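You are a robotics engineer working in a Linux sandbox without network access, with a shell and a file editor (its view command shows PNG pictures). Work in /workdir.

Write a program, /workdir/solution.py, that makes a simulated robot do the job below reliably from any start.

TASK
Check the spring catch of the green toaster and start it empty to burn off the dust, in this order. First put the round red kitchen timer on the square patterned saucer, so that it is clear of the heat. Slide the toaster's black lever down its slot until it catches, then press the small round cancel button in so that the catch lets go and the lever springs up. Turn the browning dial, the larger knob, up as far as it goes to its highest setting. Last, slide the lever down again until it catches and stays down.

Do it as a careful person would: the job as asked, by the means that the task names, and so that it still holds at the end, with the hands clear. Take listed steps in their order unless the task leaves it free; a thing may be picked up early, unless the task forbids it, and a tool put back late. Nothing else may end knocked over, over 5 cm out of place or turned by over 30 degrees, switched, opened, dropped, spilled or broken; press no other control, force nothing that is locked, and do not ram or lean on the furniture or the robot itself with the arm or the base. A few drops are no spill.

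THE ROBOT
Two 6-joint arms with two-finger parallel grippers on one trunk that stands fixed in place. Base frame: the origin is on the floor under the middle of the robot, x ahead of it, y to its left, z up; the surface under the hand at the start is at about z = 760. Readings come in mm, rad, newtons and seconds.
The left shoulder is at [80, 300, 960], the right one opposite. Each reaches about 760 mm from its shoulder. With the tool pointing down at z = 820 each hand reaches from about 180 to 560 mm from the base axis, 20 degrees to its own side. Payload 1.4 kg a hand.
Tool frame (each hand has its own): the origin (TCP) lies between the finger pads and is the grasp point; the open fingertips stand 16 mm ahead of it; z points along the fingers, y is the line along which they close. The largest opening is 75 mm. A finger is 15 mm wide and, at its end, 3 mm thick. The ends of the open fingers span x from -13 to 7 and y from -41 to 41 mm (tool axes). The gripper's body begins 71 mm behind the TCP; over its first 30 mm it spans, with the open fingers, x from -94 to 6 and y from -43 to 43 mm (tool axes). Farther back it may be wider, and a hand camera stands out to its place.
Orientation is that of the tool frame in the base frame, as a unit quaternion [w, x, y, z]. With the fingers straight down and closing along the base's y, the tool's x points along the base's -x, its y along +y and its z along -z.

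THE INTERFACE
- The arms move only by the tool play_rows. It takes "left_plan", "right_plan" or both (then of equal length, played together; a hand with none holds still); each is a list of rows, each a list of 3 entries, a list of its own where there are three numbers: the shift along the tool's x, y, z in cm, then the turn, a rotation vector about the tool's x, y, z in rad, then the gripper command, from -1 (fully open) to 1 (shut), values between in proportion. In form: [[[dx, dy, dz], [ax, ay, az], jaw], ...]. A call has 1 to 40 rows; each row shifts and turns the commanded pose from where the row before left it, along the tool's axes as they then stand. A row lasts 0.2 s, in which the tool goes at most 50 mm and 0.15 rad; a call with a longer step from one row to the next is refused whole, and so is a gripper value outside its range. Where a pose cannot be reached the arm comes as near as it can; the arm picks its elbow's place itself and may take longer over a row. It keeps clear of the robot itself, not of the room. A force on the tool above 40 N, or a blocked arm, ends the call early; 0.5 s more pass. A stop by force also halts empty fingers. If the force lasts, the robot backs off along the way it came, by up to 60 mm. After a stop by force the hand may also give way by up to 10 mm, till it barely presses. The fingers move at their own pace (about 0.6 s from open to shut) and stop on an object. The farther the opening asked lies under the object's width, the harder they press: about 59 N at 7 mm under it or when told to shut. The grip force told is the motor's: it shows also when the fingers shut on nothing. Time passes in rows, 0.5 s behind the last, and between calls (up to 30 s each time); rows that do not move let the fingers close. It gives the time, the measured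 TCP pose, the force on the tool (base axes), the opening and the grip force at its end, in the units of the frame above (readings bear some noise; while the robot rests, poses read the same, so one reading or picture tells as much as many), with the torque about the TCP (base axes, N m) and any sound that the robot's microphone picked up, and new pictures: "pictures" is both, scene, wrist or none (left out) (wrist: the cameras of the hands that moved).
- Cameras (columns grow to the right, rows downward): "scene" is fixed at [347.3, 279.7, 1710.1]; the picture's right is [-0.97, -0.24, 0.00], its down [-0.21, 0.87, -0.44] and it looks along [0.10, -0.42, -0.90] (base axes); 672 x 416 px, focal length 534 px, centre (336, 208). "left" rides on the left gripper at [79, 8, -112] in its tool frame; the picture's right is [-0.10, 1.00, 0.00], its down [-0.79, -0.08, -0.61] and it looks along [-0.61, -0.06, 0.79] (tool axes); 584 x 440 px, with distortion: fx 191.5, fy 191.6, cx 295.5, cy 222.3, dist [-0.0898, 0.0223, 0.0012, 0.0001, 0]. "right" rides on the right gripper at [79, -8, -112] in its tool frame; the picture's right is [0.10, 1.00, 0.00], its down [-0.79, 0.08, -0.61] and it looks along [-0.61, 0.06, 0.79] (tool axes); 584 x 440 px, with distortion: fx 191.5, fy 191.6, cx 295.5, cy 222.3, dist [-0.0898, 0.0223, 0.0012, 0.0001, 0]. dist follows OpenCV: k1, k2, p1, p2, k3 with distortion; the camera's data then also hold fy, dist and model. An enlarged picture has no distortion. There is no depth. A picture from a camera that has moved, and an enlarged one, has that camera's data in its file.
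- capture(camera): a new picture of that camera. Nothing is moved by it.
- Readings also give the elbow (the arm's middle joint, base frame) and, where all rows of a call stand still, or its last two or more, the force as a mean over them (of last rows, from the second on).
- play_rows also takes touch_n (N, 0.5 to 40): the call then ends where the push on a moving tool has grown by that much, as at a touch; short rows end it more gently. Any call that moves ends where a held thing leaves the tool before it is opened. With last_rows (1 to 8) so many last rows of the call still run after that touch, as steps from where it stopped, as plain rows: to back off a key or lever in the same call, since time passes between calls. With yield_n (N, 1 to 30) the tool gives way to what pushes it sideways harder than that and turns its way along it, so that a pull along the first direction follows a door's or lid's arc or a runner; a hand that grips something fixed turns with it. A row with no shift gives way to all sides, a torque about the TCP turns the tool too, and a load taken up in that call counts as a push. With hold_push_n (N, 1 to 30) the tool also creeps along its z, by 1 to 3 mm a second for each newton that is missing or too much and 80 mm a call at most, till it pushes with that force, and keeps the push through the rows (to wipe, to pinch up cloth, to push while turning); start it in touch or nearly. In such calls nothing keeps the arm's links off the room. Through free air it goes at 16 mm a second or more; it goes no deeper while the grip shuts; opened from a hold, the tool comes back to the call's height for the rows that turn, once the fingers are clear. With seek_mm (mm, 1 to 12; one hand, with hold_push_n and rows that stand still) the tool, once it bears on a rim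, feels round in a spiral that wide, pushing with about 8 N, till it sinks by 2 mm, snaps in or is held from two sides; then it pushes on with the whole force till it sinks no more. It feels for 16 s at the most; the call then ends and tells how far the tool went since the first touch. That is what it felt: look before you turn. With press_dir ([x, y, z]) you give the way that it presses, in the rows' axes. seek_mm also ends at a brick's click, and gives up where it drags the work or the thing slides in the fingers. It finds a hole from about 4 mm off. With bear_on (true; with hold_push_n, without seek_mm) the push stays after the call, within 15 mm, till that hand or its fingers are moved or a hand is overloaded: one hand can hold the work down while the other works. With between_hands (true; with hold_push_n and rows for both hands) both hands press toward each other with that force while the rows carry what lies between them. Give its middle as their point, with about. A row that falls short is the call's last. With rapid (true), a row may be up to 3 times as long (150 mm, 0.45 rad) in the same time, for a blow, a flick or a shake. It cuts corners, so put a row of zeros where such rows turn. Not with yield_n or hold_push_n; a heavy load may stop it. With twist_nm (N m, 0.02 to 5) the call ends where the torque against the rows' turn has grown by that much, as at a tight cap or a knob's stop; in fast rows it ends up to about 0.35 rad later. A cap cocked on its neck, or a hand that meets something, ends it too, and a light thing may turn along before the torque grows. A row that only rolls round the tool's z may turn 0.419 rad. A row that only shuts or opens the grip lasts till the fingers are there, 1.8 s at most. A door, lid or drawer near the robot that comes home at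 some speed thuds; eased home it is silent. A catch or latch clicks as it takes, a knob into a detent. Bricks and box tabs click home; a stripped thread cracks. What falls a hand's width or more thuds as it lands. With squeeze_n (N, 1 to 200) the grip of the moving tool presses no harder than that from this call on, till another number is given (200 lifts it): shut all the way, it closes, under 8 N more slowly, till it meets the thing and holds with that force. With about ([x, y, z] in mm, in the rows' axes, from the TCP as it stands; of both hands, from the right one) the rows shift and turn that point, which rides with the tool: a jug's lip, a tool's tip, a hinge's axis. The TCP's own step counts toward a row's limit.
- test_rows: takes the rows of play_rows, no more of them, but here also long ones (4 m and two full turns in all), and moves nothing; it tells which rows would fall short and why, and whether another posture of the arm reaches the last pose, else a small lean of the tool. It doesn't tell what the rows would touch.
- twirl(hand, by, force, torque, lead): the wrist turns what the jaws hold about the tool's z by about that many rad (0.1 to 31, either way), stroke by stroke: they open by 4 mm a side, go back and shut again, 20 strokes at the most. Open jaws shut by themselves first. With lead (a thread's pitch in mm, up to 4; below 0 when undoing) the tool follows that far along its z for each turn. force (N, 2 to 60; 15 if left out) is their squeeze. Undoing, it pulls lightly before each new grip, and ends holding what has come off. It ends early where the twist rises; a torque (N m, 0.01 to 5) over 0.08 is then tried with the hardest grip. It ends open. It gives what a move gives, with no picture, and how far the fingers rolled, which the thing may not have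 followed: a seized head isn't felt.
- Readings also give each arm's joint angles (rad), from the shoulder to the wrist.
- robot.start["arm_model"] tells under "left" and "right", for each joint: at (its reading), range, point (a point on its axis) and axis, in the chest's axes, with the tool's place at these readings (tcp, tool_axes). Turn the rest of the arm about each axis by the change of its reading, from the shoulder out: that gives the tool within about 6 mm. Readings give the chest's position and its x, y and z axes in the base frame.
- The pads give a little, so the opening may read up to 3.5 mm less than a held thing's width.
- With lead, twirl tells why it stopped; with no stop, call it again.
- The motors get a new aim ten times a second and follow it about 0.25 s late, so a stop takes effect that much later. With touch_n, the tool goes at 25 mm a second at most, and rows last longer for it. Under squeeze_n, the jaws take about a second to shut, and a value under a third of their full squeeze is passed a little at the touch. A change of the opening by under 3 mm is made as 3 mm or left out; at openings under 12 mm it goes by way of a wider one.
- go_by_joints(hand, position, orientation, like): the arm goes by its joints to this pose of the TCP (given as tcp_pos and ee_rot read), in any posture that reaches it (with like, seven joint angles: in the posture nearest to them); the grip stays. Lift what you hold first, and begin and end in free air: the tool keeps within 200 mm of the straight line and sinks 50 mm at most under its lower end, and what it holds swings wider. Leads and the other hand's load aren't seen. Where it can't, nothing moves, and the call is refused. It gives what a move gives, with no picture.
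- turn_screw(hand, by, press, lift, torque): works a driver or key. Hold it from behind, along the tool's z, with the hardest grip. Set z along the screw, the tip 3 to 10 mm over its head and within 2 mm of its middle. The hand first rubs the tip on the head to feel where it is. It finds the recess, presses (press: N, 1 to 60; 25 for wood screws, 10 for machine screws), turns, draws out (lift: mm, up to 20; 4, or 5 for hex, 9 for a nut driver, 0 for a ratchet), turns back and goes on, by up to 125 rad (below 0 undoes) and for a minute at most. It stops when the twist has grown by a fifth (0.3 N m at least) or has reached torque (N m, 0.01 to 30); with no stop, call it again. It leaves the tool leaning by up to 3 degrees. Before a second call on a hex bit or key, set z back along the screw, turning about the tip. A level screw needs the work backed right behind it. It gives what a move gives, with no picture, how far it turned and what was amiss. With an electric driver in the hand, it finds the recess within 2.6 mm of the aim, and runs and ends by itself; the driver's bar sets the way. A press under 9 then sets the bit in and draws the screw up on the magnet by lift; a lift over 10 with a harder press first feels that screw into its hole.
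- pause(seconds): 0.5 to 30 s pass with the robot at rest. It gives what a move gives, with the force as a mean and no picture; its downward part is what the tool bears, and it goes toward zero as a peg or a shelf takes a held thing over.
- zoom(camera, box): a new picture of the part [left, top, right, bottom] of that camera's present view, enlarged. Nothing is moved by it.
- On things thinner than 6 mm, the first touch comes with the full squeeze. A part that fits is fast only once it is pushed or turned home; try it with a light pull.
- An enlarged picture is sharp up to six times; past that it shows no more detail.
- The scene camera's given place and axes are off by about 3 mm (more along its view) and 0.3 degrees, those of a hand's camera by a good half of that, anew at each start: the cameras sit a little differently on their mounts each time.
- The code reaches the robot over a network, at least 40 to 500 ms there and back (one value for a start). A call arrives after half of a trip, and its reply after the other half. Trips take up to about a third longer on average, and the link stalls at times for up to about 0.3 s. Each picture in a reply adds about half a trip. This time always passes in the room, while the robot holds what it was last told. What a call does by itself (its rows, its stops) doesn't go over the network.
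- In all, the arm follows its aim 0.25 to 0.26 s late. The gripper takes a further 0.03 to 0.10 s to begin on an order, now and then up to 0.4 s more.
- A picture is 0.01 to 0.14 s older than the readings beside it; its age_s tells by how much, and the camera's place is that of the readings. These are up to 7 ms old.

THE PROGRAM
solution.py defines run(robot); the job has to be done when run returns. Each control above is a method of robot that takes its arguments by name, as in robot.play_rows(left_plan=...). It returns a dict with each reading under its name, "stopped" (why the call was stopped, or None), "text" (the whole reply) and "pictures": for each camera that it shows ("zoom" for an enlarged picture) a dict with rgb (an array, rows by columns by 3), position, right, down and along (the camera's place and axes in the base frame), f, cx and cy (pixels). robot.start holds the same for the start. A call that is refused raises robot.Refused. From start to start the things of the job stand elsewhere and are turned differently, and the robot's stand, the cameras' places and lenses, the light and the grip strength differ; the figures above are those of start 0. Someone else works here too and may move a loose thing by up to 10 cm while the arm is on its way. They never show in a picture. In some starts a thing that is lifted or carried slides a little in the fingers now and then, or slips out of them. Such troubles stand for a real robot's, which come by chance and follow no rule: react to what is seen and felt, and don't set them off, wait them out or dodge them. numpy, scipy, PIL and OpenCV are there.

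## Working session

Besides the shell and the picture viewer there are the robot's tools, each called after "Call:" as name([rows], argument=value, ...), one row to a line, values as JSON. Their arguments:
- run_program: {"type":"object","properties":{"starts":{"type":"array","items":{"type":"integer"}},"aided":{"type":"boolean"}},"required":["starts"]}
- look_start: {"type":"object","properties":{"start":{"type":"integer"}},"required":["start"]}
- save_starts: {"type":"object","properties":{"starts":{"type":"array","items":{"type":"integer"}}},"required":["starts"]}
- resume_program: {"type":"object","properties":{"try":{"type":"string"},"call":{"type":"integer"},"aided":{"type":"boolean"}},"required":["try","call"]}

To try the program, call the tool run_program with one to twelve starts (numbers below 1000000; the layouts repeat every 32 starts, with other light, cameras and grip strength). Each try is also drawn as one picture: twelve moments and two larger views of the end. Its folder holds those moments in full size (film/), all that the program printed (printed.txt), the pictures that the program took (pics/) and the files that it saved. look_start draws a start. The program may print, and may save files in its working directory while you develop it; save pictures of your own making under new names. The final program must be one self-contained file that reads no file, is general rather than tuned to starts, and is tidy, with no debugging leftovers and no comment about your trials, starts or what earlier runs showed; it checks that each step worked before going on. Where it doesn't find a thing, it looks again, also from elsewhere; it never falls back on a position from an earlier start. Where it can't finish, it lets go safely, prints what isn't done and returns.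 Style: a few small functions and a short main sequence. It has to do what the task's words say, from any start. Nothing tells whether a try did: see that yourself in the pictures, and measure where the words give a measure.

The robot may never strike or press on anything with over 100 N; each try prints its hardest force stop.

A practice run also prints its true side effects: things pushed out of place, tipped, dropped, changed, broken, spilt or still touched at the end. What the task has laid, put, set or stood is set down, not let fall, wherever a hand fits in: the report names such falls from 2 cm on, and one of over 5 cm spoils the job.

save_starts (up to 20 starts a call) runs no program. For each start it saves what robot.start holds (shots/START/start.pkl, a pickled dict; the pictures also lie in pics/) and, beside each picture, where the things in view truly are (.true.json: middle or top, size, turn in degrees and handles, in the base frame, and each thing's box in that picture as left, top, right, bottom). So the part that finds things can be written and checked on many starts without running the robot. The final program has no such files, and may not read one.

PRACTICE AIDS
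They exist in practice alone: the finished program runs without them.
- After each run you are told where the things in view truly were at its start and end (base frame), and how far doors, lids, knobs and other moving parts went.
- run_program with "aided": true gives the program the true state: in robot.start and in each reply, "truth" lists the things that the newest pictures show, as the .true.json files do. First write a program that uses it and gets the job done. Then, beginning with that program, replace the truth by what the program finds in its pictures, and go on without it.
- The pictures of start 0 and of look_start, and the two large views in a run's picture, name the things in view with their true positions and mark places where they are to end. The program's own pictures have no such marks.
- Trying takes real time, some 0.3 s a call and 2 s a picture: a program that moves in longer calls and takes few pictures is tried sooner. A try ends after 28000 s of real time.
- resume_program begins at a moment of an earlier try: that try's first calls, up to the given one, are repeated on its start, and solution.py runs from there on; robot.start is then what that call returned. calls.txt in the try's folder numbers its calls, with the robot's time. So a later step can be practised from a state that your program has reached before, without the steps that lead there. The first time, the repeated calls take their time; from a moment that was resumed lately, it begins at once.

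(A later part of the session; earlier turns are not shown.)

```bash
cd /workdir; cat dev/p1_vision.py
```

```text
"""Put the kitchen timer on the saucer, test the toaster's catch and start it at full browning.

Lengths are in mm and angles in degrees. The scene camera finds things to about a centimetre;
before each contact the hand's own camera corrects where the hand stands relative to the thing.
"""
from collections import namedtuple
from contextlib import suppress

import cv2
import numpy as np
from scipy.optimize import least_squares
from scipy.spatial.transform import Rotation

X, Y, Z = np.eye(3)
TABLE = 760.0
TOASTER_HEIGHT, TIMER_RADIUS, SAUCER_FLOOR, SAUCER_RIM = 190.0, 31.0, 4.0, 16.0

# The grasp point, the end of the fingers and the wrist, in the tool frame.
TCP, NOSE, WRIST = np.zeros(3), np.array([-5.0, 0, 16]), np.array([-43.4, 0, -240.5])
WRIST_REACH = 498

# The toaster's frame stands on the table under the middle of its control face, x pointing into it.
DIAL, BUTTON, LEVER_GRIP = np.array([0, -30.0, 38]), np.array([0, 30.0, 38]), np.array([-8.0, 0, 156])
DIAL_HEIGHT, DIAL_STOP, LEVER_CATCH, LEVER_TRAVEL = 10.5, 250, 57, 76


class Unfinished(Exception):
    """A step could not be done."""


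# ---------------------------------------------------------------- geometry and shapes

def turn(degrees):
    """Rotation matrix of a rotation vector."""
    return Rotation.from_rotvec(degrees, degrees=True).as_matrix()


def rotation_vector(matrix):
    return Rotation.from_matrix(matrix).as_rotvec(degrees=True)


def aim(yaw, pitch):
    """Tool axes with the fingers closing level and pointing `pitch` below the horizontal."""
    return turn(yaw * Z) @ turn((pitch + 90) * Y)


def pitch_of(axes):
    return np.degrees(np.arcsin(-axes[2, 2]))


class Frame(namedtuple("Frame", "origin axes")):
    """Called, it takes points from its own axes to the outer ones; `local` takes them back."""

    def __call__(self, points):
        return points @ self.axes.T + self.origin

    def local(self, points):
        return (points - self.origin) @ self.axes


def block(xs, ys, zs):
    return np.array([[x, y, z] for x in xs for y in ys for z in zs], float)


def arc(radius, z, first=0, last=360):
    angles = np.radians(np.linspace(first, last, 33))
    return np.column_stack([radius * np.cos(angles), radius * np.sin(angles), np.full(33, z)])


def knob(at, radius, height):
    return at + np.vstack([arc(radius, 0), arc(radius, height - 1), arc(radius - 1, height)]) @ turn(-90 * Y).T


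def whole(points):
    return np.ones(len(points), bool)


# An edge is a curve, or with `solid` the outline of a convex body as far as `solid(points)` holds.
# `colour` weighs how the logarithms of red, green and blue inside it exceed those outside.
# It counts as seen where more than `share` of it shows that contrast.
Edge = namedtuple("Edge", "points colour solid share", defaults=[None, 0.6])
ANY, DARK, LIGHT = np.array([[0, 0, 0], [-1, 0, 0], [0, 0, 1]])
RED, WHITE, NOT_GREEN = np.array([[0.5, -0.5, 0], [-0.7, 0, 1], [1, -1.5, 0]])

HANDLE = np.vstack([block([-22, -6], [-16.5, 16.5], [154, 161]), block([-24, -6], [-14.5, 14.5], [152.5, 162.5])])
PANEL = {"dial": Edge(knob(DIAL, 11.2, DIAL_HEIGHT), NOT_GREEN, whole),
         "button": Edge(knob(BUTTON, 6.2, 4), NOT_GREEN, whole),
         "slot": Edge(block([-0.5], [-3.5, 3.5], [72.5, 165]), NOT_GREEN, lambda p: p[:, 2] < 145),
         "plinth": Edge(block([-1], [45, -14], [17]), NOT_GREEN),
         "lever up": Edge(HANDLE, NOT_GREEN, whole),
         "lever down": Edge(HANDLE - LEVER_TRAVEL * Z, NOT_GREEN, whole)}
TIMER = {"scale bottom": Edge(arc(TIMER_RADIUS, 35.5, 255, 105), LIGHT),
         "scale top": Edge(arc(TIMER_RADIUS, 50.5, 255, 105), RED),
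         "left": Edge(block([-5.5], [30.5], [3, 50]), ANY),
         "right": Edge(block([-5.5], [-30.5], [3, 50]), ANY)}
SAUCER = {"rim": Edge(np.vstack([corner + arc(9, SAUCER_RIM) for corner in block([-53.5, 53.5], [-53.5, 53.5], [0])]),
                      WHITE, whole, share=0.75)}


# ---------------------------------------------------------------- pictures

class View:
    """A picture as logarithms of its colours, which hardly depend on exposure, with its camera."""

    def __init__(self, picture):
        self.image = np.log(cv2.GaussianBlur(picture["rgb"].astype(np.float32), (0, 0), 1.0) + 8)
        self.camera = Frame(np.array(picture["position"]), np.array([picture[k] for k in ("right", "down", "along")]).T)
        self.focal, self.centre = picture["f"], np.array([picture["cx"], picture["cy"]]) - 0.5

    def project(self, points):
        local = self.camera.local(points)
        return local[..., :2] / np.maximum(local[..., 2:], 1) * self.focal + self.centre

    def colours(self, pixels):
        """Colours at a two-dimensional array of pixels, NaN where nothing is seen."""
        return cv2.remap(self.image, pixels.astype(np.float32), None, cv2.INTER_LINEAR, borderValue=[np.nan] * 3)

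    def hide(self, points):
        cv2.fillConvexPoly(self.image, cv2.convexHull(self.project(points).astype(np.int32)), [np.nan] * 3)

    def contrast(self, pixels, normals, colours):
        step = self.colours(pixels - normals) - self.colours(pixels + normals)
        return np.where(colours.any(1), (step * colours).sum(2), abs(step).mean(2))

    def trace(self, shape, place):
        """Points along a shape's edges, with their normals in the picture, colours and edge numbers."""
        traces = []
        for number, edge in enumerate(shape.values()):
            points, pixels = edge.points, self.project(place(edge.points))
            if edge.solid:
                hull = cv2.convexHull(pixels.astype(np.float32), returnPoints=False).ravel()
                points, pixels = points[np.r_[hull, hull[0]]], pixels[np.r_[hull, hull[0]]]
            sides = np.diff(pixels, axis=0)
            length = np.r_[0, np.cumsum(np.linalg.norm(sides, axis=1))]
            at = np.linspace(0, length[-1], int(np.clip(length[-1] / 3, 8, 200)))[1:-1]
            sides = sides[np.searchsorted(length, at) - 1]
            normals = sides[:, ::-1] * [1, -1] / np.linalg.norm(sides, axis=1)[:, None]
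            points = np.column_stack([np.interp(at, length, coordinate) for coordinate in points.T])
            keep = (edge.solid or whole)(points)
            traces.append((points[keep], normals[keep], np.tile(edge.colour, (keep.sum(), 1)), np.full(keep.sum(), number)))
        return [np.concatenate(column) for column in zip(*traces)]

    def slide(self, pixels, normals, colours, search):
        """The outline, moved by up to `search` pixels and a little scaled and rolled, where it has the most contrast."""
        middles = pixels.mean(0) + np.mgrid[-search:search + 1:3, -search:search + 1:3].reshape(2, -1).T[:, None]
        matches = []
        for warp in [scale * turn(roll * Z)[:2, :2] for scale in (1, 0.93, 1.07) for roll in (0, -4, 4)]:
            outlines = (pixels - pixels.mean(0)) @ warp + middles
            scores = np.nan_to_num(self.contrast(outlines, 4 * normals, colours)).clip(-0.4, 0.4).sum(1)
            matches.append((scores.max(), outlines[scores.argmax()].copy()))
        return max(matches, key=lambda match: match[0])[1]

    def fit(self, shape, place, spread, search):
        """Parameters x, expected within `spread`, at which place(x, points) lays a shape on the picture's edges.

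        Looks up to `search` pixels around. Also gives the names of the edges that were seen.
        """
        x = np.zeros(len(spread))
        points, normals, colours, numbers = self.trace(shape, lambda p: place(x, p))
        found = self.slide(self.project(place(x, points)), normals, colours, search)
        for window in (9, 5, 3, 2):
            probes = found + np.arange(-window, window + 0.1, 0.25)[:, None, None] * normals
            steps = np.nan_to_num(self.contrast(probes, 1.5 * normals, colours))
            found, clear = probes[steps.argmax(0), np.arange(len(points))], steps.max(0) > 0.12

            def misfit(x):
                off = ((self.project(place(x, points)) - found) * normals).sum(1)[clear]
                return np.r_[0.7 * np.arcsinh(off / 0.7), x / spread]

            x = least_squares(misfit, x).x
            points, normals, colours, numbers = self.trace(shape, lambda p: place(x, p))
            found = self.project(place(x, points))
        steps = self.contrast(found[None], 2 * normals, colours)[0]
        hits, visible = (np.bincount(numbers, count, len(shape)) for count in (steps > 0.12, ~np.isnan(steps)))
        LOG('sight', x, {k: int(100 * v) for k, v in zip(shape, hits / np.maximum(visible, 10))})
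        return x, {name for name, share in zip(shape, hits / np.maximum(visible, 10)) if share > shape[name].share}

    def match(self, colour, level, depth, yaws):
        """Best score and frame of a flat figure at a height that has a colour inside and lacks it outside.

        `depth(x, y)` is how far a point lies inside the figure; `colour(r, g, b)` is positive for that colour.
        """
        grid = np.mgrid[200:950:2, -550:550:2, level:level + 1].transpose(1, 2, 3, 0)[:, :, 0]
        plan = np.nan_to_num(np.clip(10 * colour(*cv2.split(self.colours(self.project(grid)))), -1, 1))
        around = np.mgrid[-130:131:2, -130:131:2].transpose(1, 2, 0)
        matches = []
        for yaw in yaws:
            inset = depth(*cv2.split(around @ turn(yaw * Z)[:2, :2]))
            inside, outside = abs(inset - 6) < 6, abs(inset + 6) < 6
            scores = cv2.filter2D(plan, -1, inside / inside.sum() - outside / outside.sum(), borderType=cv2.BORDER_CONSTANT)
            matches.append((scores.max() / 2, Frame(grid.reshape(-1, 3)[scores.argmax()], turn(yaw * Z))))
        return max(matches, key=lambda match: match[0])


def find_toaster(view):
    """The toaster, by the steel slot plate within its green top. Its controls are on the end nearer the robot."""
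    score, plate = view.match(lambda r, g, b: np.minimum(g - r - 0.1, g - b + 0.08), TABLE + TOASTER_HEIGHT,
                              lambda x, y: np.maximum(abs(x) - 92, abs(y) - 52), range(-90, 90, 2))
    LOG('toaster', score, plate.origin)
    return Frame(plate(np.array([-135, 0, -TOASTER_HEIGHT])), plate.axes) if score > 0.3 else None


def find_saucer(view):
    """The saucer, by its white square rim."""
    score, rim = view.match(lambda r, g, b: np.minimum(0.38 - abs(r - b), b - 4.5), TABLE + SAUCER_RIM,
                            lambda x, y: 62 - np.maximum(abs(x), abs(y)), range(-45, 45, 3))
    LOG('saucer', score, rim.origin)
    return Frame(rim.origin - SAUCER_RIM * Z, rim.axes) if score > 0.6 else None


def find_timer(view):
    """The foot of the timer, by its round red cap, whose size tells whether it is on the toaster or below."""
    cap = 52
    matches = [view.match(lambda r, g, b: r - np.maximum(g, b) - 0.8, level + cap,
                          lambda x, y: TIMER_RADIUS - np.hypot(x, y), [0]) for level in (TABLE + TOASTER_HEIGHT, TABLE)]
    score, top = max(matches, key=lambda match: match[0])
    LOG('timer', score, top.origin)
    return top.origin - cap * Z if score > 0.65 else None
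```

```bash
cd /workdir; cat dev/p2_motion.py
```

```text
# ---------------------------------------------------------------- the hands

Sighting = namedtuple("Sighting", "view seen")


class Hand:
    """An arm with its gripper. Its pose is the motors' reading, corrected by what its camera last saw."""

    def __init__(self, robot, side):
        self.robot, self.side, self.jaw = robot, side, -1.0
        self.shoulder = np.array([60.0, 300 if side == "left" else -300, 960])
        self.shift, self.twist, self.mount = np.zeros(3), np.eye(3), np.zeros(3)  # corrections of hand and camera
        self.lead = np.zeros(6)  # shift and turn of the commanded wrist from the measured one
        self.load = None  # the frame of the gripped timer in the tool's
        self.note(robot.start)
        self.home = self.reading

    def note(self, reply):
        rotation = Rotation.from_quat(np.roll(reply[self.side + "_ee_rot"], -1))
        self.reading = Frame(np.array(reply[self.side + "_tcp_pos"]), rotation.as_matrix())
        self.gap, self.force = reply[self.side + "_finger_gap"], np.array(reply[self.side + "_contact_force"])
        self.stopped, self.heard = reply.get("stopped"), "heard" in reply.get("text", "")

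    @property
    def pose(self):
        return Frame(self.reading.origin + self.shift, self.twist @ self.reading.axes)

    def reach(self, point):
        """Yaw from the shoulder to a point, and the steepest pitch up to 45 at which the arm gets there."""
        out = point - self.shift - self.shoulder
        yaw = np.degrees(np.arctan2(out[1], out[0]))
        for pitch in range(45, -11, -1):
            wrist = out - self.twist.T @ aim(yaw, pitch) @ -WRIST - 20 * turn(yaw * Z) @ X
            if np.linalg.norm(wrist) < WRIST_REACH:
                break
        return yaw, pitch

    def follow(self, poses, lead=None, **options):
        """Command a path from the present pose on, while the command's lead over the tool changes to `lead`."""
        lead, commands = self.lead if lead is None or self.stopped else lead, []
        for pose, ahead in zip([self.pose] + poses, np.linspace(self.lead, lead, len(poses) + 1)):
            axes = pose.axes @ turn(ahead[3:])
            commands.append(Frame(pose(WRIST) + ahead[:3] - axes @ WRIST, axes))
        rows = [[(old.local(new.origin) / 10).tolist(), np.radians(rotation_vector(old.axes.T @ new.axes)).tolist(), self.jaw]
                for old, new in zip(commands, commands[1:])]
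        self.note(self.robot.play_rows(**{self.side + "_plan": rows}, pictures="none", **options))
        goal = self.pose if self.stopped else commands[-1]
        self.lead = np.r_[goal(WRIST) - self.pose(WRIST), rotation_vector(self.pose.axes.T @ goal.axes)]
        LOG('lead', self.lead)

    def step(self, to, axes, point=TCP, pace=25, lead=None):
        """Command the straight move that would bring a point of the tool to a place."""
        start = self.pose
        shift, swing = to - axes @ point - start.origin, rotation_vector(axes @ start.axes.T)
        rows = np.ceil(max(np.linalg.norm(shift) / pace, np.linalg.norm(swing) / 6, 1 if lead is None else 10))
        parts = np.linspace(0, 1, int(min(rows, 40)) + 1)[1:]
        self.follow([Frame(start.origin + shift * part, turn(swing * part) @ start.axes) for part in parts], lead)

    def move(self, to, axes, point=TCP, within=8, pace=25):
        """Step until the soft joints have let the point come near enough, or the arm is stopped."""
        for _ in range(5):
            self.step(to, axes, point, pace)
            if self.stopped or np.linalg.norm(self.pose(point) - to) < within:
                break

    def set_gap(self, gap):
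        """Have the fingers go to this opening during the next move."""
        self.jaw = 1 - gap / 37.5

    def grip(self, gap, squeeze=200):
        self.set_gap(gap)
        self.follow([self.pose], squeeze_n=squeeze)

    def view(self, box):
        view = View(self.robot.zoom(camera=self.side, box=list(box))["pictures"]["zoom"])
        view.camera = Frame(self.pose(self.reading.local(view.camera.origin) + self.mount), self.twist @ view.camera.axes)
        return view

    def view_past_fingers(self):
        view, half = self.view((165, 50, 425, 300)), self.gap / 2
        finger = np.vstack([block([7, -9], [half - 2, half + 5], [19]), block([9, -94], [half - 2, half + 30], [-60])])
        for side in (-1, 1):
            view.hide(self.pose(finger * [1, side, 1]))
        if self.holds_timer:
            view.hide(self.pose(self.load(np.vstack([arc(TIMER_RADIUS + 4, z) for z in (-4, 60)]))))
        return view

    def calibrate(self):
        """Learn how the camera sits on its mount from where it sees the open fingertips."""
        half = self.gap / 2 + 0.6
        tip = np.vstack([block([5.8, -5], [half, half + 2.8], [16]), block([4.9, -19], [half], [0]), [[4.9, half + 6.5, 0]]])
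        tips = {side: Edge(tip * [1, side, 1], DARK, lambda p: p[:, 2] > 2, share=0.8) for side in (-1, 1)}
        offset, seen = self.view((205, 120, 385, 270)).fit(tips, lambda x, p: self.pose(p - x), np.full(3, 3.0), 15)
        if len(seen) == 2:
            self.mount = self.mount + offset

    def sight(self, frame, shape, needed, wide=False):
        """Correct the hand's pose by a shape in view, if its needed edges are seen.

        A wide look is the first at a thing; where it fails, the earlier corrections are dropped.
        """
        view, pose = self.view_past_fingers(), self.pose
        spread, search = (np.array([15, 15, 15, 4, 4, 2]), 120) if wide else (np.array([4, 4, 4, 1.5, 1.5, 1]), 30)
        x, seen = view.fit(shape, lambda x, p: (frame(p) - pose.origin - x[:3]) @ turn(x[3:]) + pose.origin, spread, search)
        LOG('total', self.shift + x[:3], Rotation.from_matrix(turn(x[3:]) @ self.twist).as_rotvec(degrees=True))
        if not needed <= seen or (abs(x) > 4 * spread).any():
            if wide:
                self.shift, self.twist = np.zeros(3), np.eye(3)
            return None
        self.shift, self.twist = self.shift + x[:3], turn(x[3:]) @ self.twist
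        view.camera = Frame(self.pose(pose.local(view.camera.origin)), turn(x[3:]) @ view.camera.axes)
        return Sighting(view, seen)

    @property
    def holds_timer(self):
        return self.load is not None and self.jaw == 1 and -8 < self.gap - 2 * TIMER_RADIUS < 4

    def park(self):
        """Back away and clear the work place, keeping a held timer upright and letting go of anything else."""
        if np.linalg.norm(self.reading.origin - self.home.origin) < 30:
            return
        if self.holds_timer:
            to, axes = self.home.origin + [70, 0, 70], aim(0, pitch_of(self.pose.axes))
        else:
            to, axes = self.home.origin + self.shift, self.twist @ self.home.axes
            self.grip(75)
        self.move(self.pose(-70 * Z), self.pose.axes, within=12, pace=15)
        self.move(to, axes, within=25)


def nearer(hands, frame):
    return min(hands, key=lambda hand: np.linalg.norm(frame.origin - hand.shoulder))


def park(hands):
    for hand in hands:
        hand.park()


def views(hands):
    """The scene camera's view, then again with the arms out of its way, then each free hand's view from above."""
    for _ in range(2):
        yield View(hands[0].robot.capture(camera="scene")["pictures"]["scene"])
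        park(hands)
    for hand in hands:
        if not hand.holds_timer:
            side = np.sign(hand.shoulder[1])
            hand.move(np.array([470, 50 * side, 1120]), aim(-27 * side, 52) @ turn(105 * side * Z), within=25)
            view = hand.view((40, 0, 544, 380))
            hand.park()
            yield view


def look_for(find, hands):
    for view in views(hands):
        found = find(view)
        if found is not None:
            return found
    raise Unfinished("the " + find.__name__.split("_")[1] + " was not found")


# ---------------------------------------------------------------- the timer

def pick_timer(hand, foot):
    """Grip the timer from the side and lift it, if the hand's camera finds it where expected."""
    waist = foot + 28 * Z
    yaw, pitch = hand.reach(waist)
    for distance, wide in ((95, True), (50, False)):
        hand.move(waist, aim(yaw, pitch), distance * Z, within=15 if wide else 4)
        if not hand.sight(Frame(foot, turn(yaw * Z)), TIMER, {"scale bottom", "scale top"}, wide):
            return
        yaw, pitch = hand.reach(waist)
    axes = aim(yaw, pitch)
    LOG('pick', yaw, pitch)
    hand.move(waist, axes, 18 * Z, within=2, pace=12)
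    hand.move(waist, axes, within=2.5, pace=8)
    hand.grip(0, squeeze=35)
    hand.load = Frame(hand.pose.local(foot) * [1, 0, 1], axes.T)
    LOG('held', hand.load.origin, hand.gap)
    if hand.holds_timer:
        hand.move(waist + 45 * Z, aim(yaw, min(pitch, hand.reach(waist + 50 * Z)[1])), within=20, pace=10)


def placing_axes(hand, saucer):
    """Tool axes within reach that keep the timer as upright as they can with the camera clear of the table."""
    yaw, steepest = hand.reach(saucer(34 * Z))
    return aim(yaw, min(steepest, max(pitch_of(hand.load.axes.T), 31)))


def carry(hand, saucer):
    """Swing the timer round the shoulder, clear of the toaster, and toward the saucer. Tells whether it saw the saucer."""
    hand.shift = hand.shift.clip(-25, 25)  # more than that is not the hand's error: the timer had been moved
    yaw, _ = hand.reach(saucer.origin)
    outward, here = turn(yaw * Z) @ X, hand.pose.origin
    far, near = (saucer.origin + height * (Z - 0.7 * outward) for height in (130, 90))
    radius = min(np.hypot(*(point - hand.shoulder)[:2]) for point in (here, far))
    beside = (hand.shoulder + radius * outward) * [1, 1, 0] + here[2] * Z
    hand.move(beside, aim(yaw, min(pitch_of(hand.load.axes.T), hand.reach(beside)[1])), within=25)
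    for lookout, wide in ((far, True), (near, False)):
        if not hand.holds_timer:
            return False
        hand.move(lookout, placing_axes(hand, saucer), within=15 if wide else 8)
        if not hand.sight(saucer, SAUCER, {"rim"}, wide):
            return False
    return True


def set_down(hand, saucer):
    """Lower the timer slowly, aiming a little under the saucer's floor so that the soft arm rests it there."""
    axes = placing_axes(hand, saucer)
    spot = saucer(SAUCER_FLOOR * Z) + TIMER_RADIUS * np.linalg.norm((axes @ hand.load.axes @ Z)[:2]) * Z
    LOG('place', pitch_of(axes), pitch_of(hand.load.axes.T))
    hand.move(spot + 25 * Z, axes, hand.load.origin, within=4, pace=15)
    if hand.holds_timer:
        hand.step(spot - 16 * Z - 5 * axes @ Z * [1, 1, 0], axes, hand.load.origin, pace=5)
    LOG('foot', hand.pose(hand.load.origin) - spot)


def deliver(hand, saucer, hands):
    """Set the timer on the saucer, or where the saucer was last seen if it is not found again."""
    for _ in range(3):
        if carry(hand, saucer) or not hand.holds_timer:
            break
        with suppress(Unfinished):
            saucer = look_for(find_saucer, hands)
    else:
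        carry(hand, saucer)
    if hand.holds_timer:
        set_down(hand, saucer)


def put_timer_on_saucer(hands):
    """Move the timer until it is seen standing in the middle of the saucer."""
    for _ in range(6):
        foot, saucer = look_for(find_timer, hands), look_for(find_saucer, hands)
        if np.linalg.norm(foot - saucer.origin) < 22:
            return
        hand = nearer(hands, saucer)
        pick_timer(hand, foot)
        if hand.holds_timer:
            deliver(hand, saucer, hands)
        hand.grip(75)
        hand.park()
    raise Unfinished("the timer would not stay on the saucer")


# ---------------------------------------------------------------- the toaster

class Controls:
    """The toaster's controls, worked by the nearer hand."""

    def __init__(self, hands):
        self.hands, self.hand, self.toaster, self.sighting = hands, None, None, None

    def tool(self, roll=0, pitch=30):
        """Tool axes that face the panel."""
        return self.toaster.axes @ turn(roll * X) @ aim(0, pitch)

    def go(self, place, axes, point=NOSE, **options):
        self.hand.move(self.toaster(np.array(place)), axes, point, **options)

    def where(self, point):
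        return self.toaster.local(self.hand.pose(point))

    def look(self, wide=False):
        self.sighting = self.hand.sight(self.toaster, PANEL, {"dial", "button"}, wide)
        return self.sighting

    def look_from(self, place, wide=False):
        self.hand.set_gap(75)
        self.go(place, self.tool(pitch=35), within=15 if wide else 8)
        return self.look(wide)

    def survey(self):
        """Stand back and tell which parts of the panel are seen; find the toaster anew where the last look failed."""
        for _ in range(4):
            if not self.sighting:
                self.toaster = look_for(find_toaster, self.hands)
                self.hand = self.hand or nearer(self.hands, self.toaster)
                self.look_from([-120, 0, 150], wide=True)
            if self.sighting and self.look_from([-60, 0, 135]):
                return self.sighting.seen
        raise Unfinished("the toaster's controls were not found")

    def pull_lever(self, slant):
        """Push the gripped lever to the end of its slot, gently where it snaps into the catch.

        The soft wrist keeps its aim only if it also pushes inward, with `slant` times that force.
        """
        hand, axes, slack = self.hand, self.hand.pose.axes, self.hand.lead
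        top = self.where(NOSE)[2]
        for _ in range(40):
            tip, (inward, sideways, down) = self.where(NOSE), hand.force @ self.toaster.axes * [-1, -1, 1]
            stride = 3.5 if abs(top - tip[2] - LEVER_CATCH) < 9 else 9
            hand.step(self.toaster(tip + [0.4 * (slant * down - inward), -0.6 * sideways, -stride]), axes, NOSE, pace=5)
            height = self.where(NOSE)[2]
            LOG('nose', self.where(NOSE), 'lag', hand.lead[:3] - slack[:3] - hand.pose.axes @ (turn(hand.lead[3:]) - turn(slack[3:])) @ WRIST)
            if hand.stopped or hand.force[2] > 32 or (top - height > LEVER_TRAVEL - 8 and tip[2] - height < 2):
                break
        hand.follow([hand.pose] * 6, slack)

    def latch_lever(self):
        """Grip the lever by its sides and push it down until it is seen to stay there."""
        self.survey()
        hand, axes = self.hand, self.tool(pitch=40)
        for slant in (0.45, 0.45, 0.6, 0.7):
            hand.set_gap(62)
            self.go(LEVER_GRIP - 30 * X, axes, within=4)
            if self.look():
                self.go(LEVER_GRIP, axes, within=2.5, pace=8)
                hand.grip(0)
                LOG('nose', self.where(NOSE))
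                if hand.gap > 25:
                    self.pull_lever(slant)
                hand.grip(62)
                self.go(self.where(NOSE) - 40 * X, axes, within=15)
            if "lever down" in self.survey():
                return
        raise Unfinished("the lever did not stay down")

    def push_button(self, axes, limit):
        """Creep on to the button until a sound is heard or the force reaches `limit`, then draw back."""
        hand, slack = self.hand, self.hand.lead
        for _ in range(limit):
            tip = self.where(NOSE)
            hand.step(self.toaster(tip + (BUTTON - tip) * [0, 0.6, 0.6] + 3 * X), axes, NOSE)
            LOG('nose', self.where(NOSE) - BUTTON)
            if hand.heard or hand.stopped or self.where(NOSE)[0] > 3 or np.linalg.norm(hand.force) > limit:
                break
        hand.step(self.toaster(BUTTON - 45 * X), axes, NOSE, lead=slack)

    def press_cancel(self):
        """Press the button with the shut fingers, harder each time, until the lever is seen to be up."""
        axes = self.tool(roll=-25)
        for limit in (14, 22, 32):
            self.hand.set_gap(0)
            self.go(BUTTON + [-32, 0, 20], axes, within=4)
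            if self.look():
                self.go(BUTTON - 22 * X, axes, within=3, pace=12)
                self.go(BUTTON - 13 * X, axes, within=1.5, pace=5)
                self.push_button(axes, limit)
            if "lever up" in self.survey():
                return
        raise Unfinished("the lever did not spring up")

    def dial_angle(self):
        """Where the white mark on the dial points, clockwise from the top."""
        angles = np.arange(-55, 305)
        spokes = np.outer(np.cos(np.radians(angles)), Z) - np.outer(np.sin(np.radians(angles)), Y)
        points = self.toaster(DIAL - DIAL_HEIGHT * X + np.arange(5, 10)[:, None, None] * spokes)
        light = self.sighting.view.colours(self.sighting.view.project(points))[..., 2].mean(0)
        angle = np.median(angles[light > (np.nanmax(light) + np.nanmedian(light)) / 2])
        LOG('mark', angle, np.nanmax(light) - np.nanmedian(light), np.isnan(light).sum())
        return angle

    def twist_dial(self, stroke, squeeze):
        """Grip the dial, roll the hand clockwise about its axis and let go."""
        hand = self.hand
        hand.grip(0, squeeze)
        LOG('nose', self.where(NOSE) - DIAL)
        pivot, start = self.toaster(DIAL), hand.pose
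        rolls = [turn(roll * self.toaster.axes @ X) for roll in np.linspace(0, stroke, 11)[1:]]
        hand.follow([Frame(pivot + roll @ (start.origin - pivot), roll @ start.axes) for roll in rolls])
        hand.grip(40)

    def turn_dial_up(self):
        """Turn the dial in strokes until its mark is at the end of the scale and has not followed the hand beyond."""
        hand, axes, target = self.hand, self.tool(roll=20), DIAL - 3 * turn(20 * X) @ Z
        squeeze, angle, stroke = 15, 0, 0
        hand.set_gap(40)
        self.go(target + [-45, 0, 15], axes)
        self.look()
        for _ in range(12):
            self.go(target - 18 * X, axes, within=2, pace=12)
            if not self.look():
                self.survey()
                continue
            before, angle = angle, self.dial_angle()
            if angle > DIAL_STOP - 8 and before + stroke > DIAL_STOP + 10:
                self.go(target + [-45, 0, 15], axes)
                return
            if angle - before < stroke / 3:
                squeeze = min(2 * squeeze, 60)
            stroke = np.clip(DIAL_STOP + 15 - angle, 15, 40)
            self.go(target - 3 * X, axes, within=1.5, pace=5)
            self.twist_dial(stroke, squeeze)
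            self.go(target - 18 * X, hand.pose.axes, within=5, pace=8)
        raise Unfinished("the dial did not reach its highest setting")


# ---------------------------------------------------------------- the job

def run(robot):
    robot = Proxy(robot)  # LOG(
    hands = [Hand(robot, "right"), Hand(robot, "left")]
    controls = Controls(hands)
    steps = [("put the timer on the saucer", lambda: put_timer_on_saucer(hands)),
             ("try the catch", controls.latch_lever),
             ("press the cancel button", controls.press_cancel),
             ("turn the dial up", controls.turn_dial_up),
             ("start the toaster", controls.latch_lever),
             ("take the hands away", lambda: park(hands)),
             ("see that the timer is still on the saucer", lambda: put_timer_on_saucer(hands))]
    try:
        for hand in hands:
            hand.calibrate()
        while steps:
            steps[0][1]()
            steps.pop(0)
    except (Unfinished, robot.Refused) as reason:
        print(f"Stopped: {reason}. Not done:", ", ".join(name for name, _ in steps))
        with suppress(robot.Refused):
            park(hands)
```

```bash
cd /workdir; cat dev/lg.sh; cat dev/an.py; ls runs | tail -15; wc -l runs/025_start132/calls.txt runs/025_start132/printed.txt
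```

```text
#!/bin/bash
# usage: lg.sh run from to
sed "s/'//g; s/gap //; s/np.float64//g; s/stops so far: [0-9]*//; s/  */ /g; s/\[ /[/g" /workdir/runs/$1/log.txt | awk '/^ /{printf " |%s",$0; next}{printf "\n%s",$0}' | awk -v a=${2:-0} -v b=${3:-9999} '$1+0>=a && $1+0<=b' | cut -c1-${4:-230}
import re,sys,glob,numpy as np
def vec(s): return np.array([float(x) for x in re.findall(r'-?\d+\.?\d*',s)])
for d in sorted(sum((glob.glob(f'runs/{p}*') for p in sys.argv[1:]),[])):
    L=open(d+'/log.txt').read().replace('np.float64','').split('\n')
    picks=[l.split()[2] for l in L if l.strip().startswith('pick')]
    held=[vec(l)[:3] for l in L if l.strip().startswith('held')]
    hv=[(round(h[0]*np.cos(np.radians(float(p)))+h[2]*np.sin(np.radians(float(p)))),round(-h[0]*np.sin(np.radians(float(p)))+h[2]*np.cos(np.radians(float(p))))) for h,p in zip(held,picks)]
    place=[l.split()[1:] for l in L if l.strip().startswith('place')]
    marks=[int(float(l.split()[1])) for l in L if l.strip().startswith('mark')]
    S=[l for l in L if l.strip().startswith('sight') and '-1:' not in l]
    def mn(k): 
        v=[int(x) for l in S for x in re.findall("'%s': (\\d+)"%k,l)]; return min(v) if v else None
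    lev=[max(int(re.search("'lever up': (\\d+)",l)[1]),int(re.search("'lever down': (\\d+)",l)[1])) for l in S if 'lever' in l and int(re.search("'slot': (\\d+)",l)[1])>50]
    lo=[min(int(re.search("'lever up': (\\d+)",l)[1]),int(re.search("'lever down': (\\d+)",l)[1])) for l in S if 'lever' in l]
    F=[vec(l.split('F ')[1])[2] for l in L if 'lev=' in l and ' F ' in l and 5<float(re.search(r'lev=(-?[\d.]+)',l)[1])<70]
    lag=[np.linalg.norm(vec(l.split('lag')[1])) for l in L if ' lag ' in l]
    grips=[vec(L[i+2])[:3].round() .tolist() for i,l in enumerate(L) if re.search(r'gap 3[2-4]\.',l) and 'nose' in L[i+2] and 'lag' not in L[i+2]]
    btn=[vec(L[i+2])[:3].tolist() for i,l in enumerate(L) if 'pop' in l]
    el=min(int(x) for l in L for x in re.findall(r' e(\d+) ',l))
    tilt=max(int(x) for l in L for x in re.findall(r'tilt=(\d+)',l))
    sc={k:min([float(l.split()[1]) for l in L if l.strip().startswith(k+' ')] or [9]) for k in('timer','saucer','toaster')}
    print(d[5:],'pick',*picks,hv,'pl',*[p[0] for p in place],'tilt',tilt,'e',el,'| Fl %.0f lag %.0f'%(max(F or [0]),max(lag or [0])),'btn',btn,'mark',marks,'| min',[mn(k) for k in('scale bottom','scale top','rim','dial','button')],min(lev or [0]),max(lo or [0]),list(sc.values()),
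      'left' if any('left the tool' in l for l in L) else '','oor' if any('out of reach' in l for l in L) else '','blk' if any('blocked' in l for l in L) else '')
024_start71
024_start73
024_start88
025_start128
025_start129
025_start130
025_start131
025_start132
025_start133
025_start134
025_start135
025_start136
025_start137
025_start138
025_start139
 215 runs/025_start132/calls.txt
   0 runs/025_start132/printed.txt
 215 total
```

```bash
cd /workdir; dev/lg.sh 025_start132 30 110 200
```

```text
30 capture scene  | saucer 0.93 [500. 46. 776.]
31 capture scene  | toaster 0.74 [688. -136. 950.]
32 t37.6 r 10 [417.4 -136.5 915.4] F [2.4 1.2 0.8] 75.0 e133  | lead [-2.6 2.2 -2.5 0.4 -0.7 0. ]
33 zoom right  | sight [-17.4 -5.3 -0.8 1.6 -3.7 0. ] {dial: 92, button: 100, slot: 100, plinth: 100, lever up: 93, lever down: 6} | total [-17.4 -5.3 -0.8] [1.6 -3.7 0. ]
34 t39.7 r 4 [491.8 -130.7 897.5] F [-7.8 -1.7 0.2] 75.0 e117  | lead [3.9 0.1 4.8 -0.2 0.6 -0.5]
35 zoom right  | sight [0.4 0.5 2.6 0. -1. 0.8] {dial: 87, button: 100, slot: 100, plinth: 100, lever up: 90, lever down: 0} | total [-17. -4.7 1.8] [1.7 -4.7 0.9]
36 t40.9 r 2 [518.8 -130.9 920. ] F [-6. -2.3 -1.4] 61.9 e99  | lead [1.4 1. 5.4 0.3 0.5 0.2]
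37 zoom right  | sight [-3. -1.2 4. 0.4 0.3 0.5] {dial: 93, button: 100, slot: 100, plinth: 100, lever up: 89, lever down: 0} | total [-19.9 -5.9 5.9] [2. -4.4 1.4]
38 t42.6 r 4 [548.2 -129.1 913.5] F [-6.2 -2. -0.4] 61.9 e92  | lead [2.5 1.4 8.3 0.5 0.5 -0.2]
39 t43.4 r 1 [549.9 -129. 917. ] F [-8. -3.9 -0.6] 61.9 e90  | lead [1.6 0.6 7.5 0.6 0.3 -0. ]
40 t44.4 r 1 [549.5 -130.6 916.2] F [-8.7 -3.8 -0.2] 33.4 e90  | lead [1.5 -0.3 7.9 0. 0.2 0.1] | nose [-8. -0.7 155.5]
41 t45.4 r 2 [549.6 -131.4 913. ] F [4.7 3. 3.6] 33.6 e92 lev=3.3  | lead [-0.5 -0.7 3.5 0.3 0.7 0.1] | nose [-7.8 -1.4 152.5] lag [-3.6 -1.5 -5.8]
42 t46.4 r 2 [549.9 -131.6 911.3] F [-1.2 -0.6 5.4] 33.4 e92 lev=4.6  | lead [3.9 2.5 -2. 0.5 1.3 0.1] | nose [-7.5 -1.6 150.8] lag [-1.4 0.6 -12.9]
43 t47.4 r 2 [549.9 -131.5 907.8] F [-5.6 -0.6 5.4] 33.4 e92 lev=7.5  | lead [5.8 2.5 -6.2 0.6 1.7 0. ] | nose [-7.6 -1.5 147.2] lag [-0.8 0.2 -18.2]
44 t48.5 r 2 [549.8 -131.5 902.6] F [-2.9 -0.8 6.1] 33.4 e93 lev=12.9  | lead [5.5 2.8 -9.2 0.8 2. 0.1] | nose [-7.7 -1.5 142. ] lag [-2. -0.1 -21.9]
45 t49.5 r 2 [549.8 -131.7 894.8] F [-4.6 -2.5 6.6] 33.4 e94 lev=20.5  | lead [6.3 2.5 -9.7 0.8 2.2 0.1] | nose [-7.7 -1.8 134.2] lag [-2.1 -0.3 -23. ]
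46 t50.5 r 2 [549.8 -131.7 888.4] F [-4.6 -1.6 8. ] 33.4 e94 lev=26.8  | lead [7. 1.5 -11.1 0.9 2.6 0. ] | nose [-7.7 -1.7 127.8] lag [-2.7 -1.9 -25.5]
47 t51.5 r 2 [549.9 -131.7 881.8] F [-7.9 -2.2 8.9] 33.4 e96 lev=33.2  | lead [8.2 1.5 -12. 1.1 3.1 -0.1] | nose [-7.5 -1.7 121.3] lag [-3.2 -2.8 -27.7]
48 t52.5 r 2 [549.8 -132. 876.9] F [-3.5 -0.8 9.4] 33.4 e96 lev=38.1  | lead [8.5 1.6 -14.6 1.3 3.7 -0.1] | nose [-7.6 -2. 116.4] lag [-4.7 -3.8 -31.5]
49 t53.5 r 2 [549.8 -131.8 870.8] F [-8.9 -1.8 9.9] 33.4 e96 lev=44.1  | lead [9.7 1.5 -16.6 1.4 3.9 -0.1] | nose [-7.7 -1.8 110.2] lag [-4.4 -4.4 -34.2]
50 t54.5 r 2 [549.4 -132.1 863.5] F [-4.5 0.8 10.1] 33.4 e97 lev=51.1  | lead [10. 1.8 -16.9 1.7 4.4 -0.1] | nose [-8. -2.1 103. ] lag [-5.8 -5.1 -35.7]
51 t55.3 r 1 [549.7 -131.8 860.6] F [-9.9 -3.4 9.8] 33.4 e97 lev=54.0  | lead [10.7 2.5 -16.7 1.8 4.7 -0.2] | nose [-7.8 -1.8 100. ] lag [-6.2 -4.9 -36. ]
52 t56.1 r 1 [549.7 -131.9 859.9] F [-6.7 -1.4 11.2] 33.4 e97 lev=54.7  | lead [9.3 1.1 -18.7 1.9 4.9 -0.2] | nose [-7.8 -1.9 99.3] lag [-8.4 -6.8 -38.7]
53 t57.0 r 1 [549.6 -131.9 856.7] F [-3.7 -0.3 11.2] 33.4 e98 lev=58.0  | lead [9.6 0.7 -18.2 2. 5.2 -0.3] | nose [-7.9 -1.9 96.1] lag [-9. -7.6 -38.8]
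54 t57.9 r 1 [549.7 -132.1 855.5] F [-8.9 -1.6 11. ] 33.4 e98 lev=59.0  | lead [10.9 1.3 -19.8 2.1 5.4 -0.3] | nose [-7.8 -2.1 94.9] lag [-8.6 -7.6 -41. ]
55 t58.7 r 1 [549.6 -132.1 855.3] F [-7. -0.9 12.3] 33.4 e98 lev=59.2  | lead [10.3 0.8 -22.3 2.2 5.7 -0.4] | nose [-7.9 -2.1 94.7] lag [-10.1 -8.5 -44.1]
56 t59.5 r 1 [549.6 -132.2 855. ] F [-5.7 0. 12. ] 33.4 e98 lev=59.5  | lead [10.6 0.9 -24.8 2.3 5.9 -0.4] | nose [-7.9 -2.2 94.4] lag [-10.8 -8.9 -47.1]
57 t60.3 r 1 [549.7 -132. 854.4] F [-10.8 -1.7 14.2] 33.4 e98 lev=59.6  | lead [11.3 1.2 -26.9 2.4 6.2 -0.5] | nose [-7.8 -2. 93.8] lag [-11. -9.1 -49.8]
58 t61.1 r 1 [549.8 -132.1 854.1] F [-7.3 0.5 16.8] 33.4 e98 lev=59.7  | lead [10.8 0.7 -28.9 2.5 6.6 -0.5] | nose [-7.7 -2.1 93.5] lag [-13. -10. -52.9]
59 t62.0 r 1 [549.8 -131.8 853.6] F [-10.3 -2.2 16.2] 33.4 e98 lev=59.8  | lead [11.8 1.3 -31.1 2.7 6.9 -0.5] | nose [-7.7 -1.8 93. ] lag [-12.9 -10. -55.6]
60 t62.8 r 1 [549.8 -132. 853.5] F [-9.5 -0.8 17.5] 33.4 e98  | lead [11.4 0.7 -33.8 2.8 7.1 -0.5] | nose [-7.7 -2. 92.9] lag [-14.2 -11. -58.8]
61 t63.6 r 1 [549.9 -131.9 853.2] F [-15.2 -3.8 16.6] 33.4 e98 lev=59.9  | lead [11.5 0.1 -36.2 2.7 7.4 -0.6] | nose [-7.6 -2. 92.6] lag [-15. -11.6 -61.8]
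62 t64.6 r 2 [549.5 -132.3 853.2] F [-9.3 -1.2 18.8] 33.4 e99 lev=60.1  | lead [11. -1.4 -37.8 2.8 8. -0.7] | nose [-7.9 -2.3 92.7] lag [-17.7 -13.6 -65.1]
63 t65.4 r 1 [549.5 -132.3 852.9] F [-10.7 -0.9 20.5] 33.4 e99  | lead [13.3 -1.6 -38.8 2.9 8.8 -0.8] | nose [-7.9 -2.3 92.4] lag [-18.2 -14.3 -67.8]
64 t66.2 r 1 [549.4 -132.3 852.7] F [-16.7 -3. 19.6] 33.4 e99  | lead [14.9 -1.1 -40.2 3.2 9.4 -0.8] | nose [-8. -2.3 92.2] lag [-18.9 -14.8 -70.4]
65 t67.0 r 1 [549.4 -132. 852.6] F [-14.2 -2.3 21. ] 33.4 e99  | lead [13.5 -2. -42. 3.4 9.9 -0.8] | nose [-8. -2. 92.1] lag [-22.3 -16.8 -73.3]
66 t67.8 r 1 [549.4 -132.2 852.6] F [-12.9 -2.1 21.2] 33.4 e99  | lead [13.8 -2.7 -43.6 3.5 10.6 -0.8] | nose [-8. -2.2 92.1] lag [-24.4 -17.8 -76.3]
67 t68.7 r 1 [549.4 -132.3 852.4] F [-13.4 -2.5 22.4] 33.4 e99 lev=60.2  | lead [14.2 -3.8 -45.3 3.5 11.1 -0.9] | nose [-8. -2.4 91.9] lag [-26. -19. -78.9]
68 t69.5 r 1 [549.3 -132.2 852.2] F [-13.2 -1.4 22.9] 33.4 e99  | lead [14.8 -4.8 -47.1 3.7 11.6 -0.8] | nose [-8.1 -2.2 91.7] lag [-27.4 -20.6 -81.7]
69 t70.3 r 1 [549.3 -132.5 851.9] F [-14.8 -1.7 23.6] 33.4 e99  | lead [15.3 -4.3 -48.8 3.9 12.1 -0.8] | nose [-8.1 -2.5 91.4] lag [-28.8 -21. -84.4]
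70 t71.1 r 1 [548.9 -132.4 851. ] F [-14.6 -1.2 24.8] 33.4 e99 lev=60.3  | lead [15.5 -4.8 -50.1 4. 12.5 -0.8] | nose [-8.6 -2.4 90.4] lag [-30.3 -22. -86.4]
71 t71.9 r 1 [548.9 -132.7 849.6] F [-15.9 -2.9 24.6] 33.4 e99  | lead [15. -5.1 -51.4 4. 12.8 -0.8] | nose [-8.6 -2.7 89. ] lag [-31.8 -22.4 -88.1]
72 t72.9 r 2 [548.3 -133.2 846.3] F [-18.1 -1.2 26.5] 33.4 e99 lev=60.5  | lead [14.5 -5.8 -56.3 4.2 13.1 -0.7] | nose [-9.2 -3.2 85.7] lag [-33.3 -23.5 -93.5]
73 t73.9 r 2 [548.2 -132.8 845.3] F [-17.1 -0.1 29.9] 33.4 e100 lev=60.8  | lead [14.4 -6.9 -62.5 4.2 13.7 -0.7] | nose [-9.2 -2.9 84.8] lag [-35.8 -24.5 -101.2]
74 t75.7 r 6 [549.7 -131.6 854.4] F [-3.7 -0.3 1.3] 33.4 e100 lev=61.0  | lead [5.1 0.5 3.2 0.4 1.8 -0.1]
75 t76.7 r 1 [549.3 -131.7 853.9] F [-2.7 -0.5 1. ] 61.6 e100 lev=-0.0  | lead [5.2 0.4 3.4 0.4 1.7 -0.2]
76 t77.7 r 2 [507.5 -134.5 844.5] F [5.8 1.2 -1.8] 61.6 e108  | lead [0.9 1.1 8.3 0. -0.2 0.3]
77 t78.9 r 3 [497. -128.3 893.6] F [3.3 1. -1.3] 74.5 e113  | lead [-0.3 0.9 7.7 0.3 -0.6 0. ]
78 zoom right  | sight [4.5 -1.4 -4.6 -0.4 -0.2 -0.5] {dial: 90, button: 100, slot: 100, plinth: 100, lever up: 93, lever down: 0} | total [-15.4 -7.3 1.3] [1.6 -4.7 0.9]
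79 t80.3 r 2 [514.8 -127.9 925.8] F [-8.5 -4.1 -1.7] 61.6 e101  | lead [4.1 -0.9 6.8 0.1 0.7 -0.1]
80 t81.1 r 1 [515.4 -129.5 921.4] F [-4.5 -2.7 -1.1] 61.6 e99  | lead [3.4 -0.5 6.4 -0. 0.6 -0. ]
81 zoom right  | sight [8.3 3. 1.2 -0.1 2.8 -0.4] {dial: 93, button: 100, slot: 100, plinth: 100, lever up: 98, lever down: 0} | total [-7.1 -4.3 2.4] [1.5 -1.8 0.5]
82 t82.6 r 3 [534.8 -132.8 918.2] F [-5.3 -2.2 -0.2] 61.6 e98  | lead [2.6 0.2 6.1 -0.1 -0.2 -0.3]
83 t83.4 r 1 [537.8 -131.8 920. ] F [-1.8 1.1 -0.3] 61.6 e98  | lead [1.4 0.9 6. 0. -0.2 -0.2]
84 t84.4 r 1 [538.1 -131.3 919.9] F [-4.1 -1.6 -0.1] 33.6 e98  | lead [1.6 0.4 6.5 0. -0. -0.2] | nose [-6.5 0.5 155.9]
85 t85.4 r 2 [538.5 -131.5 918.5] F [1.7 1.4 3.9] 33.6 e99 lev=1.0  | lead [-0.2 -0.5 -0.8 -0. 0.1 -0.3] | nose [-6.1 0.3 154.6] lag [-2.1 -0.8 -7.6]
86 t86.4 r 2 [538.1 -130.6 914.2] F [-3.2 -0.3 6.1] 33.6 e99 lev=4.8  | lead [2.8 -0.6 -4.5 -0. 0.4 -0.3] | nose [-6.5 1.2 150.3] lag [-0.3 -0.8 -12.3]
87 t87.4 r 2 [538.5 -131.7 907.5] F [-5.8 -1.3 5.3] 33.6 e100 lev=11.4  | lead [3.5 0.8 -5.7 0.1 0.8 -0.4] | nose [-6.1 0.1 143.6] lag [-0.8 0.1 -14.5]
88 t88.4 r 2 [538.5 -131.4 902.3] F [-6.4 -1.9 6.6] 33.6 e101 lev=16.5  | lead [3.6 0.2 -8.1 0.2 1.3 -0.4] | nose [-6.1 0.4 138.4] lag [-2.2 -1. -18.1]
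89 t89.5 r 2 [538.5 -131.7 894.8] F [-3.1 -0.1 7.2] 33.6 e102 lev=24.0  | lead [4.3 -0.1 -7.8 0.3 1.9 -0.5] | nose [-6. 0.1 131. ] lag [-3.5 -1.8 -19.5]
90 t90.5 r 2 [538.6 -131.7 890. ] F [-3.2 1. 9.2] 33.6 e103 lev=28.6  | lead [6.4 0.3 -10.1 0.4 2.5 -0.5] | nose [-5.9 0.1 126.2] lag [-3.5 -1.8 -23.5]
91 t91.5 r 2 [538.2 -131.6 882.8] F [-7.9 -2.2 9. ] 33.6 e103 lev=35.6  | lead [7.5 0.8 -11.5 0.4 2.6 -0.5] | nose [-6.4 0.2 118.9] lag [-2.8 -1.3 -25. ]
92 t92.7 r 2 [538.1 -131.7 874.4] F [-11.7 -2.1 8.8] 33.6 e103 lev=43.8  | lead [6.5 -0.4 -11.8 0.4 2.7 -0.5] | nose [-6.5 0.1 110.5] lag [-4.2 -2.5 -25.5]
93 t93.7 r 2 [538.2 -131.5 869.1] F [-3.4 0.7 11.3] 33.6 e105 lev=49.2  | lead [5.3 -1.4 -13.7 0.5 3.3 -0.6] | nose [-6.3 0.3 105.3] lag [-7.4 -4. -29.2]
94 t94.5 r 1 [538.3 -131.4 868.5] F [-10.4 -1.8 9.5] 33.6 e105 lev=49.6  | lead [7.4 -0.6 -15.2 0.6 3.8 -0.6] | nose [-6.3 0.4 104.6] lag [-6.9 -3.7 -31.8]
95 t95.3 r 1 [538.1 -131.7 866.6] F [-8. -1.2 10.5] 33.6 e105 lev=51.2  | lead [6.8 -0.9 -15.4 0.7 4.3 -0.7] | nose [-6.5 0.1 102.7] lag [-9.1 -4.4 -33.2]
96 t96.1 r 1 [538.1 -131.5 865.4] F [-10.2 -2. 11.6] 33.6 e105 lev=52.3  | lead [6.7 -1.2 -16.6 0.8 4.6 -0.6] | nose [-6.5 0.3 101.5] lag [-10.5 -5.3 -35.2]
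97 t96.9 r 1 [538.1 -131.6 863.9] F [-7.4 -1.7 11.6] 33.6 e105 lev=53.7  | lead [5.9 -2.4 -17.5 0.8 5. -0.7] | nose [-6.5 0.2 100. ] lag [-12.5 -6.4 -37. ]
98 t97.7 r 1 [538.1 -131.7 862.4] F [-4.2 0.3 11.1] 33.6 e105 lev=55.4  | lead [6.2 -2.8 -18.4 0.9 5.3 -0.8] | nose [-6.5 0.1 98.5] lag [-13.4 -7.4 -38.8]
99 t98.7 r 1 [538. -131.7 843.3] F [-5.9 1.9 3.7] 33.6 e105 lev=75.3  | lead [4.5 -2.6 -4.5 0.9 4.7 -0.8] | nose [-6.7 0.1 79.1] lag [-13.1 -7.2 -23. ]
100 t99.7 r 2 [538. -131.7 842.5] F [-0.8 1.7 10.3] 33.6 e106 lev=75.9  | lead [1.9 -1.5 -13.6 0.9 4.4 -0.8] | nose [-6.6 0.1 78.5] lag [-14.7 -6. -31.6]
101 t101.5 r 6 [538.3 -131.5 844.5] F [-0.3 1. 2.6] 33.6 e106 lev=75.0  | lead [2.1 0.2 5.2 0. 0.2 -0.2]
102 t102.5 r 1 [538.3 -131.5 844.5] F [-0.1 0.7 1.2] 61.6 e106 lev=75.4  | lead [2.1 0.2 5.2 0. 0.2 -0.2]
103 t103.5 r 2 [498.5 -133.7 839.1] F [5.3 1.6 -1.6] 61.6 e115  | lead [-1.4 2.5 8. 0.1 -0.8 0.4]
104 t104.7 r 3 [488.2 -129.2 899.1] F [7.2 2.6 -2.3] 74.7 e119  | lead [-3.8 0. 8.2 0.1 -0.2 0.1]
105 zoom right  | sight [-4.8 -3.1 -1.6 0.1 -1.9 0.4] {dial: 92, button: 100, slot: 83, plinth: 100, lever up: 0, lever down: 91} | total [-11.9 -7.4 0.9] [1.6 -3.7 0.9]
106 t106.6 r 5 [507.9 -102.9 820.9] F [-4.3 -3.7 2.7] 0.0 e109  | lead [4.5 6.5 7.1 0.2 -0.3 -0.4]
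107 t107.4 r 1 [518.6 -95.5 820.5] F [-5.4 -4.9 3.2] 0.0 e105  | lead [4.2 6. 8.8 0.3 0.3 -0.3]
108 zoom right  | sight [4.1 1.1 -0.1 -0.3 -0.3 -1.1] {dial: 95, button: 100, slot: 84, plinth: 100, lever up: 0, lever down: 84} | total [-7.8 -6.3 0.7] [1.3 -4. -0.1]
109 t108.6 r 2 [520.3 -95.6 805.3] F [-0.8 -0.3 0.3] 0.0 e105  | lead [6.8 2.2 5.4 -0.2 0.5 -0.4]
110 t109.4 r 1 [522.3 -97.8 800.2] F [2.6 2.7 -0.3] 0.0 e105  | lead [7.2 0.8 6.7 -0.5 0.6 -0.4]
```

```bash
cd /workdir; cat dev/proxy.py; sed -n 56,62p runs/025_start132/calls.txt | cut -c1-200; ls runs/025_start132 runs/025_start132/pics | head -60
```

```text
np.set_printoptions(precision=1,suppress=True,linewidth=250)
_f=open('log.txt','w')
def LOG(*a): print('   ',*[round(float(x),2) if isinstance(x,(float,np.floating)) else x for x in a],file=_f,flush=True)
class Proxy:
    def __init__(s,r): s._r=r; s.start=r.start; s.Refused=r.Refused; s.n=0; s.last={}
    def __getattr__(s,name):
        def call(**k):
            r=getattr(s._r,name)(**k); s.n+=1
            T={t['name']:t for t in r.get('truth',[])}
            now={a:T[b].get(c) for a,b,c in(('lev','toaster lever','now'),('btn','toaster cancel button','now'),('dial','toaster browning dial','now'),('T','toaster','centre'),('tim','kitchen timer','centre'),('tilt','kitchen timer','tilt'),('tdial','dial','now'),('S','square patterned saucer','centre')) if b in T}
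            tr=' '.join(f"{a}={v}" for a,v in now.items() if s.last.get(a)!=v); s.last.update(now)
            if 'clock' in r and name not in('zoom','capture'):
                h='left' if 'left_plan' in k or k.get('hand')=='left' else 'right'
                ex=[l for l in r['text'].split('\n') if not l.startswith(('left_','right_','chest','clock','left joints','right joints'))]
                print(s.n,f"t{r['clock']}",h[0],len(k.get(h+'_plan',[])),np.array(r[h+'_tcp_pos']),'F',np.array(r[h+'_contact_force']),'gap',r[h+'_finger_gap'],'e%d'%np.degrees(r[h+'_joint angles'][3]),tr,*ex,r.get('stopped') or '',file=_f,flush=True)
            else: print(s.n,name,k.get('camera'),tr,file=_f,flush=True)
            return r
        return call
56 59.5 s play_rows
57 60.3 s play_rows
58 61.1 s play_rows
59 62.0 s play_rows
60 62.8 s play_rows
61 63.6 s play_rows
62 64.6 s play_rows
runs/025_start132:
calls.txt
film
film.png
log.txt
pics
printed.txt
solution.py

runs/025_start132/pics:
000_left.json
000_left.png
000_right.json
000_right.png
000_scene.json
000_scene.png
001_zoom.json
001_zoom.png
002_zoom.json
002_zoom.png
003_scene.json
003_scene.png
004_scene.json
004_scene.png
006_zoom.json
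006_zoom.png
010_zoom.json
010_zoom.png
021_zoom.json
021_zoom.png
023_zoom.json
023_zoom.png
035_scene.json
035_scene.png
036_scene.json
036_scene.png
037_scene.json
037_scene.png
039_zoom.json
039_zoom.png
042_zoom.json
042_zoom.png
044_zoom.json
044_zoom.png
092_zoom.json
092_zoom.png
095_zoom.json
095_zoom.png
123_zoom.json
123_zoom.png
127_zoom.json
127_zoom.png
142_zoom.json
142_zoom.png
145_zoom.json
145_zoom.png
148_zoom.json
148_zoom.png
160_zoom.json
160_zoom.png
```

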